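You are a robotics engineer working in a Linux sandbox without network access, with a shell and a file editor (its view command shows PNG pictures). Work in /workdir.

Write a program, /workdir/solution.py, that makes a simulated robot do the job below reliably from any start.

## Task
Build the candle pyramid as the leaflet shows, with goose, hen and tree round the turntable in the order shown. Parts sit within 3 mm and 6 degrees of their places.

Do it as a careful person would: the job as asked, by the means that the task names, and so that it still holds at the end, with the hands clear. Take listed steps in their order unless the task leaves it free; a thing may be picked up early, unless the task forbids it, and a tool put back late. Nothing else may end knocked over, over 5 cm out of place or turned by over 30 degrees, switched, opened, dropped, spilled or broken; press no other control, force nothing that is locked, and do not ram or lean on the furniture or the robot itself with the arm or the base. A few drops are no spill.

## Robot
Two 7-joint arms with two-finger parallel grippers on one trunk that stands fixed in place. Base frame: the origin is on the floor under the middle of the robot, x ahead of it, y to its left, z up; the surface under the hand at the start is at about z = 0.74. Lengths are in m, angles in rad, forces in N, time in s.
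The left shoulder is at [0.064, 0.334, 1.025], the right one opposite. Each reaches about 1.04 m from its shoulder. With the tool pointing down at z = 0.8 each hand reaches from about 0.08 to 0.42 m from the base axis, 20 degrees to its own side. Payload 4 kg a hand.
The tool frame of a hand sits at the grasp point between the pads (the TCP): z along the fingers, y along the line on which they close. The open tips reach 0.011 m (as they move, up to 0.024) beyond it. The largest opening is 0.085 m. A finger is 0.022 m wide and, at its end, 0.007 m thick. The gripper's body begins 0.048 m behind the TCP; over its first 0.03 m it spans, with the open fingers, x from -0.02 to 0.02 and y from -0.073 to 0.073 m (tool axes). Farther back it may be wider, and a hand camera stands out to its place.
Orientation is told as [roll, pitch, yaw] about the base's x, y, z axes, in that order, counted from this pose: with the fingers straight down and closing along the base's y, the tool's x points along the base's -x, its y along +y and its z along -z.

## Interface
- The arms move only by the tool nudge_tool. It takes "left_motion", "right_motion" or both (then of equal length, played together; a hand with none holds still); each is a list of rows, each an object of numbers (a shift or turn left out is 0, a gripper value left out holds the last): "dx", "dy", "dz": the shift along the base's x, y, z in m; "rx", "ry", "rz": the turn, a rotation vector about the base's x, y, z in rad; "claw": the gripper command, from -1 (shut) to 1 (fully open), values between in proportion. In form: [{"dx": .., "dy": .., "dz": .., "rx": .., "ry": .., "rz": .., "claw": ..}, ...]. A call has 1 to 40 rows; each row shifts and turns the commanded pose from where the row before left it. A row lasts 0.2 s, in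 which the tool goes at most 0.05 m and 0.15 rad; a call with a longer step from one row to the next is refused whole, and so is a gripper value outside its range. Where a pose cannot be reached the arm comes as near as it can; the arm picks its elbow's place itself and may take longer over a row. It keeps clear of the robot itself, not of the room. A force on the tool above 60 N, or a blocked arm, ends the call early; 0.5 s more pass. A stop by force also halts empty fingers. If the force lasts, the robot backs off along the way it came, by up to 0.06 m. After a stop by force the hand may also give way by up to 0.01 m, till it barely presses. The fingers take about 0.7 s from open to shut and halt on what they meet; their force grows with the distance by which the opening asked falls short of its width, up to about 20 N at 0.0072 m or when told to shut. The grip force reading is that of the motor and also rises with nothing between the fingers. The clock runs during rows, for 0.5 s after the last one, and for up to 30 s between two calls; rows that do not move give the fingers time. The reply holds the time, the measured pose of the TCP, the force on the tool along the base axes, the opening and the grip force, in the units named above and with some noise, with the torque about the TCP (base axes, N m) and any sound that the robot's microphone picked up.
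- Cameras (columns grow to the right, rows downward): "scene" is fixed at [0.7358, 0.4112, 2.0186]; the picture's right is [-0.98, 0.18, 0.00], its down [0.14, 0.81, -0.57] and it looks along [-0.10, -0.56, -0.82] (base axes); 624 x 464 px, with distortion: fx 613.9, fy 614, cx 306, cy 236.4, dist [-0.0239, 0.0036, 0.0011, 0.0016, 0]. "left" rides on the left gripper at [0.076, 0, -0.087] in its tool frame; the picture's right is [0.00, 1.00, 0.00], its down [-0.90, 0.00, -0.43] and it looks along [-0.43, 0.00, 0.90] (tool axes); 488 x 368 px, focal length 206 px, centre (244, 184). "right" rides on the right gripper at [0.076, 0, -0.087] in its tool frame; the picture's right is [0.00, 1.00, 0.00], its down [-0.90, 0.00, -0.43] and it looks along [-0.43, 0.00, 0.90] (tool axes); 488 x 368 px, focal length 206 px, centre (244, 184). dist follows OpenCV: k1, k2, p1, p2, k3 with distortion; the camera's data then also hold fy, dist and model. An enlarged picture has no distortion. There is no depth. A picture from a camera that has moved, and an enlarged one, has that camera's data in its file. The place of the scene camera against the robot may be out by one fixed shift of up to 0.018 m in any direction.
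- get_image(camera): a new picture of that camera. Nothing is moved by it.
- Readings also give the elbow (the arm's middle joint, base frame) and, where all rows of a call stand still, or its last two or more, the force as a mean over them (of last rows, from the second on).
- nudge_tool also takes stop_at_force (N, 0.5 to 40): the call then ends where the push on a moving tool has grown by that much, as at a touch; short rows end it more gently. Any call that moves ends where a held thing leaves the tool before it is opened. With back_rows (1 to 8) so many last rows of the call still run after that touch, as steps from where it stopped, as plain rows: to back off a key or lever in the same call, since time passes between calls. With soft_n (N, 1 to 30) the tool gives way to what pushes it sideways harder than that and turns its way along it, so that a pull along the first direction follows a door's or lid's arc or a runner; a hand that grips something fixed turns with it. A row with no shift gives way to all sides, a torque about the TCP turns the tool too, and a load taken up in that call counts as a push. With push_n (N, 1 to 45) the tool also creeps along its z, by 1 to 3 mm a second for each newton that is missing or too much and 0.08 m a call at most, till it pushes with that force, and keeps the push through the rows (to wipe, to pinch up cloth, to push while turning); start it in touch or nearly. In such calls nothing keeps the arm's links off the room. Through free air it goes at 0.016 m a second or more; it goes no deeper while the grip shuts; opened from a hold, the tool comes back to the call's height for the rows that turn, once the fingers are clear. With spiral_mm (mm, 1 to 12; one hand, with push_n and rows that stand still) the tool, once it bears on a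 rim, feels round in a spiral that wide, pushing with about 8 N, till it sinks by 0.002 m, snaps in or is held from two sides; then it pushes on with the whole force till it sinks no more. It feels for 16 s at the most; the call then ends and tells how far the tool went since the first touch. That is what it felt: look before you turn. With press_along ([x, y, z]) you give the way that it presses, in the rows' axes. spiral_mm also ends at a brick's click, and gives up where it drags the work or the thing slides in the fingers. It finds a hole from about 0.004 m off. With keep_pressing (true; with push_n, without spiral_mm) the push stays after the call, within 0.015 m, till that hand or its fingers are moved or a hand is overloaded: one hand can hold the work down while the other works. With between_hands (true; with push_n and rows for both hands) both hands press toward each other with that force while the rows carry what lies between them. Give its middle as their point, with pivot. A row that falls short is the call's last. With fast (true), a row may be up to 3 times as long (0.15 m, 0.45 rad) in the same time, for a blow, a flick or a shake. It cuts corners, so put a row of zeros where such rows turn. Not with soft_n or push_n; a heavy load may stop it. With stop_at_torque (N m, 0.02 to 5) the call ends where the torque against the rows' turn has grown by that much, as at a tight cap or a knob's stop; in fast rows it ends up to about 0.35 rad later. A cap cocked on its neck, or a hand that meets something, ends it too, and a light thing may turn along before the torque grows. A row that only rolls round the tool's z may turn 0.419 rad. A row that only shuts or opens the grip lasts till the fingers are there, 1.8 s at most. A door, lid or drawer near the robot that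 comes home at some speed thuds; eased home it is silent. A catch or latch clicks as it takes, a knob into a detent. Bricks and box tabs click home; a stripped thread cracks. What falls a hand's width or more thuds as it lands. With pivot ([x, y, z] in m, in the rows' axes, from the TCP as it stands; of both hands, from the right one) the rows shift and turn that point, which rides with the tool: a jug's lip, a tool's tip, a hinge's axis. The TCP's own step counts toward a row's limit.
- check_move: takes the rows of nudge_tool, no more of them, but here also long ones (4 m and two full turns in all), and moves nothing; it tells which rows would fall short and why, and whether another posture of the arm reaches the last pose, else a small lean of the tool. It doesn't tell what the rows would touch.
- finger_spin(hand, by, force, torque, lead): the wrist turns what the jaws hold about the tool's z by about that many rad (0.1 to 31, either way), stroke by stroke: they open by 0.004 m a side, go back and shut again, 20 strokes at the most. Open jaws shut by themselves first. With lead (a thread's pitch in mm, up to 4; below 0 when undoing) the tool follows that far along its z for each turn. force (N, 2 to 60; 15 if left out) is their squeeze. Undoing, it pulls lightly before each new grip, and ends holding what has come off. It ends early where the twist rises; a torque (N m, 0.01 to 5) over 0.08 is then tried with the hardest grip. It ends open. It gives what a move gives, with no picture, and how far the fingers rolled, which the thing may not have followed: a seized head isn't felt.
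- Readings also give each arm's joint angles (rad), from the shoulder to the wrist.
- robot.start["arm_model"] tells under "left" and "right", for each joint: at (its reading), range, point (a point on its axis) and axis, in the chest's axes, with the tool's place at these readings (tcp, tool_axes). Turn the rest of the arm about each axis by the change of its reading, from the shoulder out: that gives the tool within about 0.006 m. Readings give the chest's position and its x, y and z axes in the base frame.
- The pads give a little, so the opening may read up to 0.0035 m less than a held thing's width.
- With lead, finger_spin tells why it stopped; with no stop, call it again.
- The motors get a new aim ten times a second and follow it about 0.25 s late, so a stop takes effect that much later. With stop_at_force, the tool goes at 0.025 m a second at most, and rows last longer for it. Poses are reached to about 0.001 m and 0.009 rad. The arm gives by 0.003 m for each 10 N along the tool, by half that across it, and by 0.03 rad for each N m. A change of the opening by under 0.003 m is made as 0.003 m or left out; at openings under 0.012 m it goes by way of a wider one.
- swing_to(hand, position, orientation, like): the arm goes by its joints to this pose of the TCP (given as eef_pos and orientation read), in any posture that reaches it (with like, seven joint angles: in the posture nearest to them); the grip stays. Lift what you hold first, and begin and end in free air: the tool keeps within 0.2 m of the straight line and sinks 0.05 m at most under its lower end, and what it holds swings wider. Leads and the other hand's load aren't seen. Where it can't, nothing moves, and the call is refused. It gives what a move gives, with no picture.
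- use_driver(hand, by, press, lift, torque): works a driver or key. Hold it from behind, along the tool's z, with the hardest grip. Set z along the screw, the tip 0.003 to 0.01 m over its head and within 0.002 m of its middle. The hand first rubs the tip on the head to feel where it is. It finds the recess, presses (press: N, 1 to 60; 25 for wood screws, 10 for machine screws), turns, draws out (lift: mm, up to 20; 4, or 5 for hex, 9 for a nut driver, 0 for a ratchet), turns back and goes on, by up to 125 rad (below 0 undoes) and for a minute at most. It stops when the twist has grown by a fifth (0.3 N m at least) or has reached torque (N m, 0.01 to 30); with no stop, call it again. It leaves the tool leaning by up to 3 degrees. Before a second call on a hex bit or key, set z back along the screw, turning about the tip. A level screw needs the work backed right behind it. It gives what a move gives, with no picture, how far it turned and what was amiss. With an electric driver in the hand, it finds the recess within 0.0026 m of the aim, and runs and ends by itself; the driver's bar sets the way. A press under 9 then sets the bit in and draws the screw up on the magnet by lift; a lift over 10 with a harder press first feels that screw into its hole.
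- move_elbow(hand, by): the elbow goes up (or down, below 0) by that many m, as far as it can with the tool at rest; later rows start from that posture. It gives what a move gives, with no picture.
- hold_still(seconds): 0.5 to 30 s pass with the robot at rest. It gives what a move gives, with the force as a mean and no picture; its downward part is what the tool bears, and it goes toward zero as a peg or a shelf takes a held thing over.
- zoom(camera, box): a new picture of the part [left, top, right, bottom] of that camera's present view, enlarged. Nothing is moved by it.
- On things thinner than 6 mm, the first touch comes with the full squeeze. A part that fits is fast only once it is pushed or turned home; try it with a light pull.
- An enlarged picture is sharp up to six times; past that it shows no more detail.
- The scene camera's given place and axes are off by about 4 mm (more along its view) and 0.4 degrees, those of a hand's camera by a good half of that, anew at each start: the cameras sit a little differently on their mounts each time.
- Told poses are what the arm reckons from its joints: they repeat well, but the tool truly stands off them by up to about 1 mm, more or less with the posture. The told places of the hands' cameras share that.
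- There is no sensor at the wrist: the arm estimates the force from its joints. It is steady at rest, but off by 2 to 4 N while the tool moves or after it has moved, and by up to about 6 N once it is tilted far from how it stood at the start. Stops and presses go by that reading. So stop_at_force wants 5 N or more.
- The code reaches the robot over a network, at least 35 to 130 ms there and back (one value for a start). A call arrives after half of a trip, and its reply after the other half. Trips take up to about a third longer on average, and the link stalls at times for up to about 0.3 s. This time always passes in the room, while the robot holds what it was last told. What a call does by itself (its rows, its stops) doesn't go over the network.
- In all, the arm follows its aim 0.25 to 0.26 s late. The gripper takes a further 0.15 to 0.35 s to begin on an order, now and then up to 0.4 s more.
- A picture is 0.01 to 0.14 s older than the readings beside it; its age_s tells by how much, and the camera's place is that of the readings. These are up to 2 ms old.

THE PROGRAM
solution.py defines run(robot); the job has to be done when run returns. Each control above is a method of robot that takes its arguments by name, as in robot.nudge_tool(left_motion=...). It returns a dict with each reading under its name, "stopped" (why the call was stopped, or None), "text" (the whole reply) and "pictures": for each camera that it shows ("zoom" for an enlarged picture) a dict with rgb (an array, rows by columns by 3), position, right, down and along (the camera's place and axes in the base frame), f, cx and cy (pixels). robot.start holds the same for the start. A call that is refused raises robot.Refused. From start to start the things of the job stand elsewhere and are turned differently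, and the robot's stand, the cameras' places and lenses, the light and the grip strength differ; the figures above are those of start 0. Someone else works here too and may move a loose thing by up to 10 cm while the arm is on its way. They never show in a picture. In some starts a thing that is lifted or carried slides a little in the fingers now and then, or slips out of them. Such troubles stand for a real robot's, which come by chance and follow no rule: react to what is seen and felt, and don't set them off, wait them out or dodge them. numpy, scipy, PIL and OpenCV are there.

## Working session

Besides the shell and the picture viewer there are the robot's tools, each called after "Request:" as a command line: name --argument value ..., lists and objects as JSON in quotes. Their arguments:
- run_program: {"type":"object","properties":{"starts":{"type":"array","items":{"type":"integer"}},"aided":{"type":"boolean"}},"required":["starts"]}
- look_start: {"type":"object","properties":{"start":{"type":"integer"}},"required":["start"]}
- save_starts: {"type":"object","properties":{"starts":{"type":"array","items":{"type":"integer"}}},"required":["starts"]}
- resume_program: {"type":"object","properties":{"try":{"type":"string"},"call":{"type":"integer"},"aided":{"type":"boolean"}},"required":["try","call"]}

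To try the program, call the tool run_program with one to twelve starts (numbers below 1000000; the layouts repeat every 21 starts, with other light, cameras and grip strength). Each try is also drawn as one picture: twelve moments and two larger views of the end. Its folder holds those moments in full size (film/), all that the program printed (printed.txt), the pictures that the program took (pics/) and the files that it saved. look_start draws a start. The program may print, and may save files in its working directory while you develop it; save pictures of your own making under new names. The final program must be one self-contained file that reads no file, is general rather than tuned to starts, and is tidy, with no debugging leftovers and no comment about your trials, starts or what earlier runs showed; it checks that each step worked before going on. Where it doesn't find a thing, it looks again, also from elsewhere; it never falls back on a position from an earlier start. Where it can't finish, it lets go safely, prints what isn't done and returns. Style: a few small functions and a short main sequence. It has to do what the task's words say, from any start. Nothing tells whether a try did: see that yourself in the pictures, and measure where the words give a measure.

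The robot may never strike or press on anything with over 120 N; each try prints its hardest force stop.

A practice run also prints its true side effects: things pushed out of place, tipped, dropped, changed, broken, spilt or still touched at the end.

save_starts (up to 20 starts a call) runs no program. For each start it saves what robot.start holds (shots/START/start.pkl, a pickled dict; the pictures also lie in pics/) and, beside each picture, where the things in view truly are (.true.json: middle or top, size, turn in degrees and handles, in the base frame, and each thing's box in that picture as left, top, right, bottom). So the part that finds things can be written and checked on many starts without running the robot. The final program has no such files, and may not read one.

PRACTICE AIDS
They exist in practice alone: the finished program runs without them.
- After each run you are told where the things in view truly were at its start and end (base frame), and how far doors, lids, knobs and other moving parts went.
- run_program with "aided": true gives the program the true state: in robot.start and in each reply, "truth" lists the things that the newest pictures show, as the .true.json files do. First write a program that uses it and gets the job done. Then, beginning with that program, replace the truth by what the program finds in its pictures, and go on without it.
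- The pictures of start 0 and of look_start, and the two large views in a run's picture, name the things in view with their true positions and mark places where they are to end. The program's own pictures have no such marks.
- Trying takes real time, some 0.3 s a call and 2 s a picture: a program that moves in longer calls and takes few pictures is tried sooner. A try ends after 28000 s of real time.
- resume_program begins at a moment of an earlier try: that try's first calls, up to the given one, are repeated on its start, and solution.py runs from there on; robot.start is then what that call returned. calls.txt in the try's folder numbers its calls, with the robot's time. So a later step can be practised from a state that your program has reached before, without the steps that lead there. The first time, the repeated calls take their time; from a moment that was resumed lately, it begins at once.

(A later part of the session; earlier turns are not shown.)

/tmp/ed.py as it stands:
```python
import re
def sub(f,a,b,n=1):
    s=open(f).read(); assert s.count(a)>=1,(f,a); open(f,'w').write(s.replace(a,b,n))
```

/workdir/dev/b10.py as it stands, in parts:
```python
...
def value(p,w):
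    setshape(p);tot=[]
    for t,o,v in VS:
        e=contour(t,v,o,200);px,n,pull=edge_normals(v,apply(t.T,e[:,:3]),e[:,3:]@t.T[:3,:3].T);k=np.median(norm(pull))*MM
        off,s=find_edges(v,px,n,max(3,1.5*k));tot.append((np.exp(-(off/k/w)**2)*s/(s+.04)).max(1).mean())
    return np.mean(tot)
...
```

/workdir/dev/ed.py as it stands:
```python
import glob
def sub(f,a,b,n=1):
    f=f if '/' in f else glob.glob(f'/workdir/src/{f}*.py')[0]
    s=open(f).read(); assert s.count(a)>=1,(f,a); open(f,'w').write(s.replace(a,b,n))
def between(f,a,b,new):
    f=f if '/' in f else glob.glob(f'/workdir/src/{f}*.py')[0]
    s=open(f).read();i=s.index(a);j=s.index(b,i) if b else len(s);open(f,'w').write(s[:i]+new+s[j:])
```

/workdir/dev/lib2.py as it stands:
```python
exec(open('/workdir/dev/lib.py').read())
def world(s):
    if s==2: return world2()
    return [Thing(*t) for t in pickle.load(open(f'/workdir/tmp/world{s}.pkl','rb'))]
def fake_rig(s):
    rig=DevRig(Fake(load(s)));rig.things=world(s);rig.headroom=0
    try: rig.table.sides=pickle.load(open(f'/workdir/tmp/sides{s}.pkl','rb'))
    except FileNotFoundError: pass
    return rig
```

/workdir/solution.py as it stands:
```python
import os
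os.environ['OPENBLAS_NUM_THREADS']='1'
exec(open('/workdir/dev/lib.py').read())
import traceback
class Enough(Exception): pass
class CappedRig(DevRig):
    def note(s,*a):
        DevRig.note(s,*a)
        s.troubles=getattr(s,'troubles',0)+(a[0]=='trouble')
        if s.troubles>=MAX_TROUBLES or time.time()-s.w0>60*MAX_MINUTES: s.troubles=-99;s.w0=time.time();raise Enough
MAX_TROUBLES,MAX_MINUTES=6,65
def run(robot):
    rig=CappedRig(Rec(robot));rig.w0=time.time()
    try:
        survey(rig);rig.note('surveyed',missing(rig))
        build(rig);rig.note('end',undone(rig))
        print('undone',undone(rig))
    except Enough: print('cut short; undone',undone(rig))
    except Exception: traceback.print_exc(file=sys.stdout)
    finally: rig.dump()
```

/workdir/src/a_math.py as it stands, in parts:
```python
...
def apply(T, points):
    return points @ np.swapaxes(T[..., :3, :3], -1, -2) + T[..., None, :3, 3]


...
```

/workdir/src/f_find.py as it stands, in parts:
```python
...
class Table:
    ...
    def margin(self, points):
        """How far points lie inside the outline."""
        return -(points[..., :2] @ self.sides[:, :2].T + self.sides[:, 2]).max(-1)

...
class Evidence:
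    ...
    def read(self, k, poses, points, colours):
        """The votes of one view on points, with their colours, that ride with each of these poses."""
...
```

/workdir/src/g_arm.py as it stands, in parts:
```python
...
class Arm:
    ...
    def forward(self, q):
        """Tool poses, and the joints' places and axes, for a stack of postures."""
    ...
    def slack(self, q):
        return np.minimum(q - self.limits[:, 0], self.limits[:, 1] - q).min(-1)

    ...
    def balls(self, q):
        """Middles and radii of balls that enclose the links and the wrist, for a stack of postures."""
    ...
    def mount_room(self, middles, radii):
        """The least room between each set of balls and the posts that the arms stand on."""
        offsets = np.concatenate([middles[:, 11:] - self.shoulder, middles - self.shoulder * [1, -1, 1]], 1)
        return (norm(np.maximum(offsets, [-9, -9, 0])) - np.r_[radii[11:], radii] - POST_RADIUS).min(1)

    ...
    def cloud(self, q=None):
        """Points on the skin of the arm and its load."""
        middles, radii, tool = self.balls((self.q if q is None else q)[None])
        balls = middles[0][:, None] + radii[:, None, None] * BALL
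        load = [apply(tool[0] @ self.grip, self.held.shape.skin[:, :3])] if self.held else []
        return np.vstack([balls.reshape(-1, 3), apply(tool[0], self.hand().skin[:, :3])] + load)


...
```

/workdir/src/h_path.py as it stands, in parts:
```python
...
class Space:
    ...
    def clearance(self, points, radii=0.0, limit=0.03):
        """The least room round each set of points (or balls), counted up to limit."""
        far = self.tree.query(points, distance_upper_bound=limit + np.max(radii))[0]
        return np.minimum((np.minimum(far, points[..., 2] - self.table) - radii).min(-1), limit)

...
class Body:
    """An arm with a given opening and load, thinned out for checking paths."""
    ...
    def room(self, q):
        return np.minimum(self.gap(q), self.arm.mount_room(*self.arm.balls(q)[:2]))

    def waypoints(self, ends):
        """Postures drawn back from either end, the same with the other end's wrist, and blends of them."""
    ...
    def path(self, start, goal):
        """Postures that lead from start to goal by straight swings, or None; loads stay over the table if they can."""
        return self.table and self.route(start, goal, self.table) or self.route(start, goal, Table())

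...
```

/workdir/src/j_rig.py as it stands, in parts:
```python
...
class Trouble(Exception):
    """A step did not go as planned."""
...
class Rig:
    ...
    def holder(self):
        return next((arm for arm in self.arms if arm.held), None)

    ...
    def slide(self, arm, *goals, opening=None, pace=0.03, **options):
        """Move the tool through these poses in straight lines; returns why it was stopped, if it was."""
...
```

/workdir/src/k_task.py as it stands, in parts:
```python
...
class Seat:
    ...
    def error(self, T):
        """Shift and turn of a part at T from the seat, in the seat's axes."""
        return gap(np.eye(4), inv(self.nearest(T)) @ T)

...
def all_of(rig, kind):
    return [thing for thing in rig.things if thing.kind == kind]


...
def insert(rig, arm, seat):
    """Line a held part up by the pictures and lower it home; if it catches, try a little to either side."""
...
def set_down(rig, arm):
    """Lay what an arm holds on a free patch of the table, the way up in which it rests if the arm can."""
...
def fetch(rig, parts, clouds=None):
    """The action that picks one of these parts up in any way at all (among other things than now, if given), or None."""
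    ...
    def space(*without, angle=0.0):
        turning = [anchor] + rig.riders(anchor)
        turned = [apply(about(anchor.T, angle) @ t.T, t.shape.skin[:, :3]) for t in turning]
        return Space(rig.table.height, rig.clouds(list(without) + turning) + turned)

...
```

```bash
cd /workdir; export OPENBLAS_NUM_THREADS=1; python3 - <<'EOF'
import sys,re;sys.path.insert(0,'dev')
from ed import sub,between
sub('k_task','''        stopped = rig.slide(arm, *way, pace=0.002, stop_at_force=6)
        rig.note("down", bool(stopped), seat.error(thing.T), arm.force)''','''        rig.slide(arm, *way, pace=0.002, stop_at_force=6)
        rig.note("down", bool(getattr(rig.robot, "last", {}).get("stopped")), seat.error(thing.T), arm.force)''')
sub('j_rig','''        except Refusal as refusal:
            self.note("refused", str(refusal)[:60])''','''        except Refusal:
            self.note("refused")''')
EOF
cat > dev/build.py <<'EOF'
"""src/*.py -> tmp/final.py (self-contained, notes stripped); with 'install' also to solution.py"""
import ast,glob,sys,shutil
head=open('/workdir/dev/head.txt').read()
text=head+''.join(open(f).read() for f in sorted(glob.glob('/workdir/src/*.py')))
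tree=ast.parse(text);drop=set()
for n in ast.walk(tree):
    if isinstance(n,ast.Expr) and isinstance(n.value,ast.Call) and isinstance(n.value.func,ast.Attribute) and n.value.func.attr=='note': drop|=set(range(n.lineno,n.end_lineno+1))
    if isinstance(n,ast.FunctionDef) and n.name=='note': drop|=set(range(n.lineno,n.end_lineno+2))
text=''.join(l for i,l in enumerate(text.splitlines(True),1) if i not in drop)
tree=ast.parse(text)
loads={n.id for n in ast.walk(tree) if isinstance(n,ast.Name) and isinstance(n.ctx,ast.Load)}|{n.attr for n in ast.walk(tree) if isinstance(n,ast.Attribute) and isinstance(n.ctx,ast.Load)}
for n in ast.walk(tree):
    if isinstance(n,(ast.FunctionDef,ast.ClassDef)) and n.name not in loads|{'run'} and not n.name.startswith('__'): print('unused def',n.name)
    if isinstance(n,ast.Attribute) and isinstance(n.ctx,ast.Store) and n.attr not in loads: print('unused attribute',n.attr,n.lineno)
    if isinstance(n,ast.FunctionDef):
        used={m.id for m in ast.walk(n) if isinstance(m,ast.Name) and isinstance(m.ctx,ast.Load)}
        made={m.id for m in ast.walk(n) if isinstance(m,ast.Name) and isinstance(m.ctx,ast.Store)}|{a.arg for a in n.args.args}
        if made-used-{'_','self'}: print('unused in',n.name,made-used-{'_','self'})
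for n in tree.body:
    if isinstance(n,ast.Assign):
        for m in ast.walk(n):
            if isinstance(m,ast.Name) and isinstance(m.ctx,ast.Store) and m.id not in loads: print('unused name',m.id)
open('/workdir/tmp/final.py','w').write(text);print(len(text.splitlines()),'lines; longest',max(map(len,text.splitlines())))
if 'install' in sys.argv: shutil.copy('/workdir/tmp/final.py','/workdir/solution.py')
EOF
cat > dev/head.txt <<'EOF'
"""Build the candle pyramid with two arms.

The kit is known by its shapes. It is found in the pictures by colour and fitted to their edges, which also corrects
the cameras. Each part is then picked, passed to the other hand if it has to be, lined up with its seat in close
pictures of both, lowered home and looked at again. After any setback, and at the end, everything is looked over.
The main sequence is at the foot of this file.
"""
EOF
python3 dev/build.py; cat tmp/d1.txt tmp/d2.txt
```

```text
unused in settle {'pad'}
unused attribute force 936
2397 lines; longest 128
```

```bash
cd /workdir; export OPENBLAS_NUM_THREADS=1; python3 - <<'EOF'
import sys,re;sys.path.insert(0,'dev')
from ed import sub,between
sub('i_grasp','(giver, pad), (taker, radii)','(giver, _), (taker, radii)')
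sub('g_arm','self.q, self.opening, self.force = get("joint angles"), float(get("gripper_width")), get("force")','self.q, self.opening = get("joint angles"), float(get("gripper_width"))')
sub('k_task','arm.opening, width, arm.force)','arm.opening, width)')
sub('k_task','seat.error(thing.T), arm.force)','seat.error(thing.T))')
EOF
sleep 420; cat tmp/d1.txt tmp/d2.txt
```

```text
11 cpu 167 sim 743 hemmed ['yoke'] 10s **no way was found for the right arm** yoke:picka(101.2) yoke:set_-(0.0) cand:putr(0.1,0s+8) vane:handr(4.9,0s+10) vane:spinr(6.7,51d) vane:handr(4.5,0s+8) vane:spinr(8.1,74d) vane:pickr(7.0,w2) vane:handr(4.5)
0 cpu 95 sim 731 hemmed [] 3s vane:handr(4.6) vane:spinr(6.6,33d) vane:handr(4.6) vane:spinr(6.7,72d) vane:handr(4.4,0s+8)
14 cpu 73 sim 579 hemmed ['vane'] 12s **cannot fetch** goos:picka(100.4) goos:set_-(0.0) vane:handl(4.6) vane:spinl(6.7,45d) vane:handl(4.6) **vane FAIL no plan 1s**
16 cpu 61 sim 634 hemmed [] 4s vane:handl(5.0) vane:spinl(7.2,52d) vane:handl(4.9) vane:picka(103.3,w10) **vane FAIL no way was found to spin the hub 1s**
9 cpu 88 sim 686 hemmed [] 4s vane:handr(4.5) vane:spinr(6.9,66d) vane:handr(4.6) vane:putl(0.4,0s+11)
10 cpu 154 sim 738 hemmed [] 4s colu:putr(0.1,0s+30) hub:putl(0.1,0s+12) vane:handr(4.1) vane:handl(4.1) vane:handl(4.6,0s+27) vane:putr(0.3,0s+11) vane:picka(103.6,w10) vane:spinr(5.9,-86d) vane:handr(4.8)
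```

```bash
cd /workdir; export OPENBLAS_NUM_THREADS=1; cat > dev/top.py <<'EOF'
def top(rig,name='/workdir/tmp/v.png',extra=(),ret=False):
    im=np.full((700,1000,3),255,np.uint8);P=lambda p:np.c_[500-p[:,1]*650,760-p[:,0]*650].astype(int)
    for x in np.arange(0.1,1.2,.1): cv2.line(im,tuple(P(np.array([[x,-.8]]))[0].tolist()),tuple(P(np.array([[x,.8]]))[0].tolist()),(235,235,235))
    for y in np.arange(-.7,.8,.1): cv2.line(im,tuple(P(np.array([[0,y]]))[0].tolist()),tuple(P(np.array([[1.2,y]]))[0].tolist()),(235,235,235) if abs(y)>.01 else (180,180,180))
    col={'leaflet':(200,200,200),'vane':(0,120,255),'yoke':(0,0,255),'goose':(0,160,0),'hen':(0,0,160),'tree':(0,160,0),'candle':(0,200,200)}
    for t in rig.things:
        for x,y in P(apply(t.T,t.shape.skin[:,:3])): cv2.circle(im,(int(x),int(y)),1,col.get(t.kind,(90,140,170) if t.kind not in FITS else (40,70,110)),-1)
    for c in extra:
        for x,y in P(c[::7]): cv2.circle(im,(int(x),int(y)),0,(255,0,0),-1)
    for a in rig.arms: cv2.circle(im,tuple(P(a.shoulder[None])[0].tolist()),8,(0,0,0),2)
    if ret: return im
    cv2.imwrite(name,im)
EOF
cat > tmp/t1.py <<'EOF'
src=open('/workdir/dev/f1.py').read().split('for s in eval')[0];exec(src);exec(open('/workdir/dev/top.py').read())
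rig=fake_rig(11);t=all_of(rig,'yoke')[0];a=fetch(rig,[t]);a();arm=rig.holder()
print(arm.side,arm.q,arm.T,t.T[:3,3],rig.table.margin(arm.T[:3,3]))
_path=Body.route
def route(s,a,b,table):
    r=_path(s,a,b,table);print('route',a.round(2),b.round(2),s.room(np.array([a,b])),s.arm.slack(np.array([a,b])),r and len(r));return r
Body.route=route
body=rig.body(arm);w=body.waypoints(np.array([arm.q,arm.q]))[:10];print(body.room(w),body.arm.slack(w))
try: set_down(rig,arm)
except Trouble as e: print(e)
ims=[top(rig,extra=[arm.cloud()],ret=True),top(fake_rig(14),ret=True),top(fake_rig(16),ret=True)]
cv2.imwrite('/workdir/tmp/v.png',np.hstack([im[60:600,c:c+560] for im,c in zip(ims,(440,130,200))]))
for s in(14,16): print(s,[(t.kind,t.T[:3,3].round(2)) for t in fake_rig(s).things if t.kind in('base','vane')])
EOF
timeout 300 python3 tmp/t1.py
```

```text
right [-0.0564  1.2192  0.4693  0.9181 -1.1777  0.4433 -2.2204] [[-0.7068  0.0763  0.7033  0.9235]
 [ 0.0517  0.9971 -0.0562 -0.4971]
 [-0.7055 -0.0034 -0.7087  0.8017]
 [ 0.      0.      0.      1.    ]] [ 0.9995 -0.4659  0.7735] 0.24973664436490417
[0.0262 0.03   0.03   0.0252 0.03   0.03   0.0137 0.03   0.03   0.03  ] [0.7578 0.6457 0.4978 1.0377 1.0856 0.8894 0.9476 1.06   0.8339 0.8339]
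route [-0.06  1.22  0.47  0.92 -1.18  0.44 -2.22] [-1.09  1.02  0.06  1.3  -1.33  0.46 -1.42] [ 0.0244 -0.    ] [0.8339 1.1766] None
route [-0.06  1.22  0.47  0.92 -1.18  0.44 -2.22] [-1.09  1.02  0.06  1.3  -1.33  0.46 -1.42] [ 0.0244 -0.    ] [0.8339 1.1766] None
route [ 0.98  0.44  0.17  1.31 -0.08  1.4   2.33] [ 0.35  0.13  0.    1.69 -0.    1.32  1.75] [0.03 0.03] [0.641  0.7207] 1
route [-0.06  1.22  0.47  0.92 -1.18  0.44 -2.22] [-1.09  1.02  0.06  1.3  -1.33  0.46 -1.42] [ 0.0244 -0.    ] [0.8339 1.1766] None
route [-0.06  1.22  0.47  0.92 -1.18  0.44 -2.22] [-1.09  1.02  0.06  1.3  -1.33  0.46 -1.42] [ 0.0244 -0.    ] [0.8339 1.1766] None
no way was found for the right arm
14 [('base', array([0.4 , 0.62, 0.74])), ('vane', array([0.53, 0.44, 0.77])), ('vane', array([0.49, 0.48, 0.77])), ('vane', array([0.81, 0.42, 0.74])), ('vane', array([0.48, 0.4 , 0.75])), ('vane', array([0.65, 0.58, 0.75]))]
16 [('base', array([0.47, 0.72, 0.74])), ('vane', array([0.74, 0.37, 0.77])), ('vane', array([0.69, 0.4 , 0.77])), ('vane', array([0.6 , 0.47, 0.77])), ('vane', array([0.87, 0.36, 0.75])), ('vane', array([0.67, 0.32, 0.75])), ('vane', array([0.7 , 0.66, 0.75]))]
```

View /workdir/tmp/v.png

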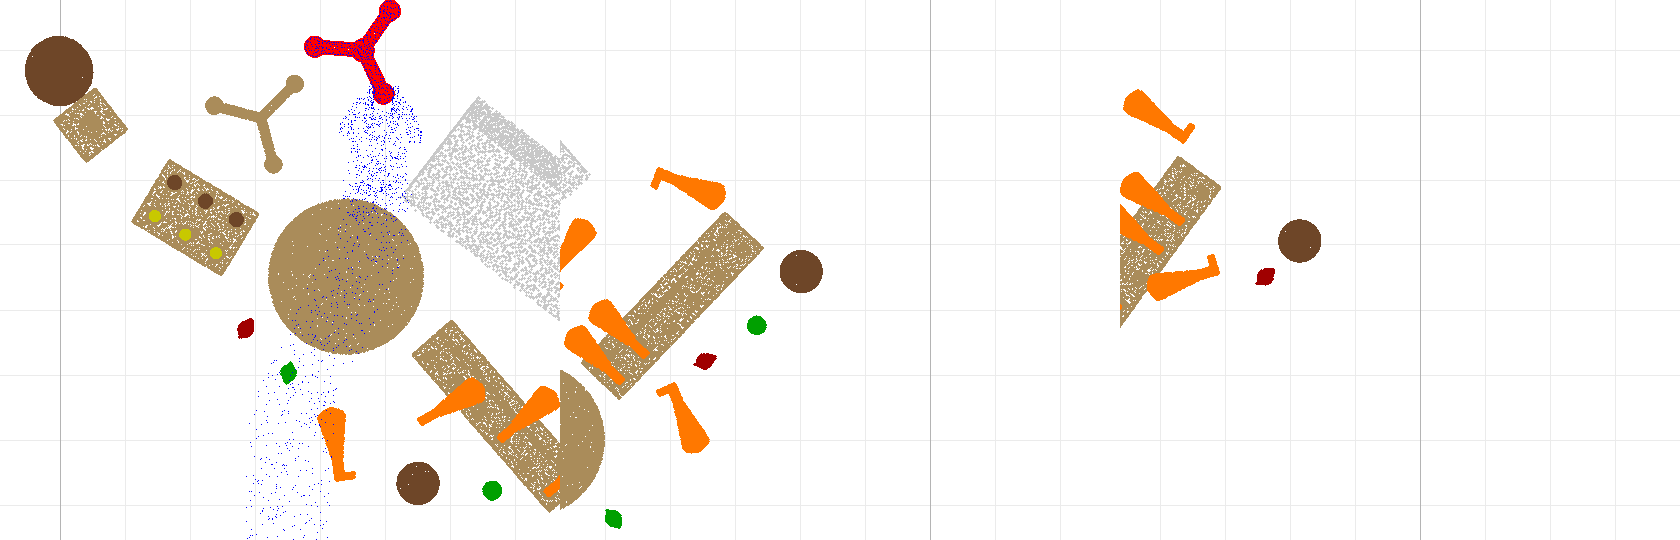

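```bash
cd /workdir; export OPENBLAS_NUM_THREADS=1; cat > tmp/t1.py <<'EOF'
src=open('/workdir/dev/f1.py').read().split('for s in eval')[0];exec(src);exec(open('/workdir/dev/top.py').read())
rig=fake_rig(11);t=all_of(rig,'yoke')[0];a=fetch(rig,[t]);a();arm=rig.holder();G=[]
def go(arm,goal,*a,**k): G.append(goal);raise Trouble('x')
rig.go=go
try: set_down(rig,arm)
except Trouble as e: pass
q=G[0];T=arm.forward(q[None])[0][0];print(T,(T@arm.grip));b=rig.body(arm)
print(b.space.clearance(*arm.balls(q[None])[:2]),b.space.clearance(apply(T,b.points)[None]),arm.mount_room(*arm.balls(q[None])[:2]),apply(T,b.points)[:,2].min())
ims=[top(rig,extra=[arm.cloud(q)],ret=True),top(fake_rig(14),ret=True),top(fake_rig(16),ret=True)]
cv2.imwrite('/workdir/tmp/v.png',np.hstack([im[60:760,c:c+w] for im,c,w in zip(ims,(300,0,0),(650,450,450))]))
EOF
timeout 300 python3 tmp/t1.py; cat tmp/d1.txt tmp/d2.txt | tail -n +3 | cut -c1-330
```

```text
[[-0.6124  0.5     0.6124  0.5086]
 [ 0.3536  0.866  -0.3536 -0.9692]
 [-0.7071 -0.     -0.7071  0.811 ]
 [ 0.      0.      0.      1.    ]] [[-0.866   0.5     0.      0.5908]
 [-0.5    -0.866   0.     -0.9739]
 [-0.      0.      1.      0.7831]
 [ 0.      0.      0.      1.    ]]
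[0.03] [0.004] [0.3575] 0.7830000000000001
1 cpu 231 sim 712 hemmed [] 4s hen:spinr(2.7,72d) colu:putr(0.0,0s+22) colu:pickr(0.1,0s+14) colu:putr(0.1,0s+9) colu:pickr(0.2,0s+17) colu:putr(0.1,0s+31) vane:putl(0.3,0s+9) vane:putl(0.4,0s+18) vane:spinr(1.6,-33d) vane:handr(4.5) vane:picka(102.4,w10) vane:handr(4.4) vane:putl(0.3,0s+58)
14 cpu 73 sim 579 hemmed ['vane'] 12s **cannot fetch** goos:picka(100.4) goos:set_-(0.0) vane:handl(4.6) vane:spinl(6.7,45d) vane:handl(4.6) **vane FAIL no plan 1s**
16 cpu 61 sim 634 hemmed [] 4s vane:handl(5.0) vane:spinl(7.2,52d) vane:handl(4.9) vane:picka(103.3,w10) **vane FAIL no way was found to spin the hub 1s**
9 cpu 88 sim 686 hemmed [] 4s vane:handr(4.5) vane:spinr(6.9,66d) vane:handr(4.6) vane:putl(0.4,0s+11)
10 cpu 154 sim 738 hemmed [] 4s colu:putr(0.1,0s+30) hub:putl(0.1,0s+12) vane:handr(4.1) vane:handl(4.1) vane:handl(4.6,0s+27) vane:putr(0.3,0s+11) vane:picka(103.6,w10) vane:spinr(5.9,-86d) vane:handr(4.8)
12 cpu 162 sim 672 hemmed [] 3s vane:handr(4.5) vane:handr(4.6) vane:handr(4.4) vane:handr(5.3,0s+16) vane:putl(0.4,0s+69)
```

View /workdir/tmp/v.png

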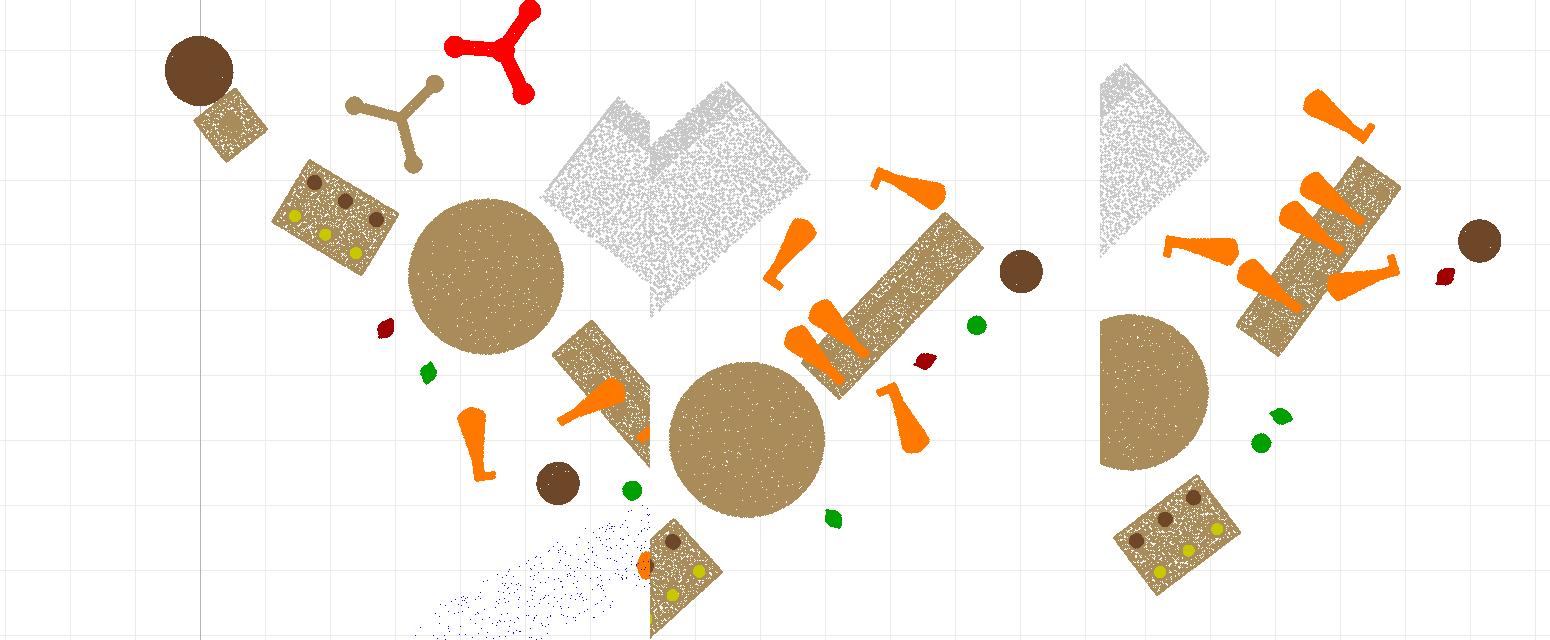

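```bash
cd /workdir; cat tmp/d1.txt | cut -c1-260; echo ------; cat tmp/d2.txt | cut -c1-260; ps aux | grep python | head; wc -l src/*.py
```

```text
11 cpu 167 sim 743 hemmed ['yoke'] 10s **no way was found for the right arm** yoke:picka(101.2) yoke:set_-(0.0) cand:putr(0.1,0s+8) vane:handr(4.9,0s+10) vane:spinr(6.7,51d) vane:handr(4.5,0s+8) vane:spinr(8.1,74d) vane:pickr(7.0,w2) vane:handr(4.5)
0 cpu 95 sim 731 hemmed [] 3s vane:handr(4.6) vane:spinr(6.6,33d) vane:handr(4.6) vane:spinr(6.7,72d) vane:handr(4.4,0s+8)
1 cpu 231 sim 712 hemmed [] 4s hen:spinr(2.7,72d) colu:putr(0.0,0s+22) colu:pickr(0.1,0s+14) colu:putr(0.1,0s+9) colu:pickr(0.2,0s+17) colu:putr(0.1,0s+31) vane:putl(0.3,0s+9) vane:putl(0.4,0s+18) vane:spinr(1.6,-33d) vane:handr(4.5) vane:picka(102.4,w10) vane
------
14 cpu 73 sim 579 hemmed ['vane'] 12s **cannot fetch** goos:picka(100.4) goos:set_-(0.0) vane:handl(4.6) vane:spinl(6.7,45d) vane:handl(4.6) **vane FAIL no plan 1s**
16 cpu 61 sim 634 hemmed [] 4s vane:handl(5.0) vane:spinl(7.2,52d) vane:handl(4.9) vane:picka(103.3,w10) **vane FAIL no way was found to spin the hub 1s**
9 cpu 88 sim 686 hemmed [] 4s vane:handr(4.5) vane:spinr(6.9,66d) vane:handr(4.6) vane:putl(0.4,0s+11)
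10 cpu 154 sim 738 hemmed [] 4s colu:putr(0.1,0s+30) hub:putl(0.1,0s+12) vane:handr(4.1) vane:handl(4.1) vane:handl(4.6,0s+27) vane:putr(0.3,0s+11) vane:picka(103.6,w10) vane:spinr(5.9,-86d) vane:handr(4.8)
12 cpu 162 sim 672 hemmed [] 3s vane:handr(4.5) vane:handr(4.6) vane:handr(4.4) vane:handr(5.3,0s+16) vane:putl(0.4,0s+69)
agent     7402  0.0  0.0   7696  3252 ?        S    16:18   0:00 timeout 3000 python3 dev/f1.py [11,0,1,2,3,4,5,6,7,8]
agent     7404  0.0  0.0   7696  3224 ?        S    16:18   0:00 timeout 3000 python3 dev/f1.py [14,16,9,10,12,13,15,17,18]
agent     7511  0.0  0.0   4320  2636 ?        S    16:28   0:00 grep python
    91 src/a_math.py
   129 src/b_solid.py
   117 src/c_shapes.py
   109 src/d_view.py
    93 src/e_fit.py
   311 src/f_find.py
   172 src/g_arm.py
    99 src/h_path.py
   254 src/i_grasp.py
   235 src/j_rig.py
   492 src/k_task.py
   248 src/l_survey.py
    65 src/m_main.py
  2415 total
```

```bash
cd /workdir; cat dev/f1.py
```

```text
"""dry run on saved worlds: python3 dev/f1.py "[0,1]" """
exec(open('/workdir/dev/lib2.py').read())
import traceback
def locate(rig,thing,views): return True
def follow_spin(*a,**k): pass
def measure(rig,thing,seat): return seat.error(thing.T)
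Rig.pictures=lambda *a: []
def stayed(*a): return True
_slide=Rig.slide
def slide(s,arm,*g,opening=None,**k):
    if opening==0: opening=s.want
    return _slide(s,arm,*g,opening=opening,**k)
Rig.slide=slide
_close=close_on
def close_on(rig,arm,thing,width,tool): rig.want=width;return _close(rig,arm,thing,width,tool)
for s in eval(sys.argv[1]):
    rig=fake_rig(s);out=[];T0=time.time();plans=[]
    rig.note=lambda *a: plans.append(a) if a[0]=='plan' else None
    t0=time.time();H=[t for t in rig.things if t.kind in STEPS and hemmed_in(rig,t)];out.append(f'hemmed {[t.kind for t in H]} {time.time()-t0:.0f}s')
    for t in H:
        try:
            a=fetch(rig,[t])
            if not a: raise Trouble('cannot fetch')
            a();set_down(rig,rig.holder());out.append(f'->{t.T[:2,3].round(2)}')
        except Trouble as e:
            out.append(f'**{e}**')
            for a in rig.arms: a.held=None
    for n in range(150):
        todo=[k for k in undone(rig) if any(not t.seat for t in all_of(rig,k))]
        if not todo: break
        kind=todo[0];t0=time.time();plans.clear()
        try:
            action=plan(rig,kind)
            if not action: raise Trouble('no plan')
            name=action.func.__name__;p=plans[-1] if plans else (0,0,0,'-');t1=time.time()-t0
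            action()
            if name not in('put','pick') or p[2]>(6.5 if kind=='vane' else 2.5) or time.time()-t0>8: out.append(f"{kind[:4]}:{name[:4]}{p[3][0]}({p[2]:.1f}"+(f",{p[6]:.0f}d" if name=='spin' else '')+(f",w{p[5][-1]*1000:.0f}" if kind=='vane' and name=='pick' else '')+(f",{t1:.0f}s+{time.time()-t0-t1:.0f}" if time.time()-t0>8 else '')+')')
        except Trouble as e:
            out.append(f'**{kind} FAIL {e} {time.time()-t0:.0f}s**')
            t=next((a.held for a in rig.arms if a.held),None) or next(t for t in all_of(rig,kind) if not t.seat)
            for a in rig.arms: a.held=None
            st=free_seats(rig,kind)[0];t.T=st.poses()[0];t.seat=st
    print(s,f'cpu {time.time()-T0:.0f} sim {rig.robot.clock:.0f}',' '.join(out),flush=True)
```

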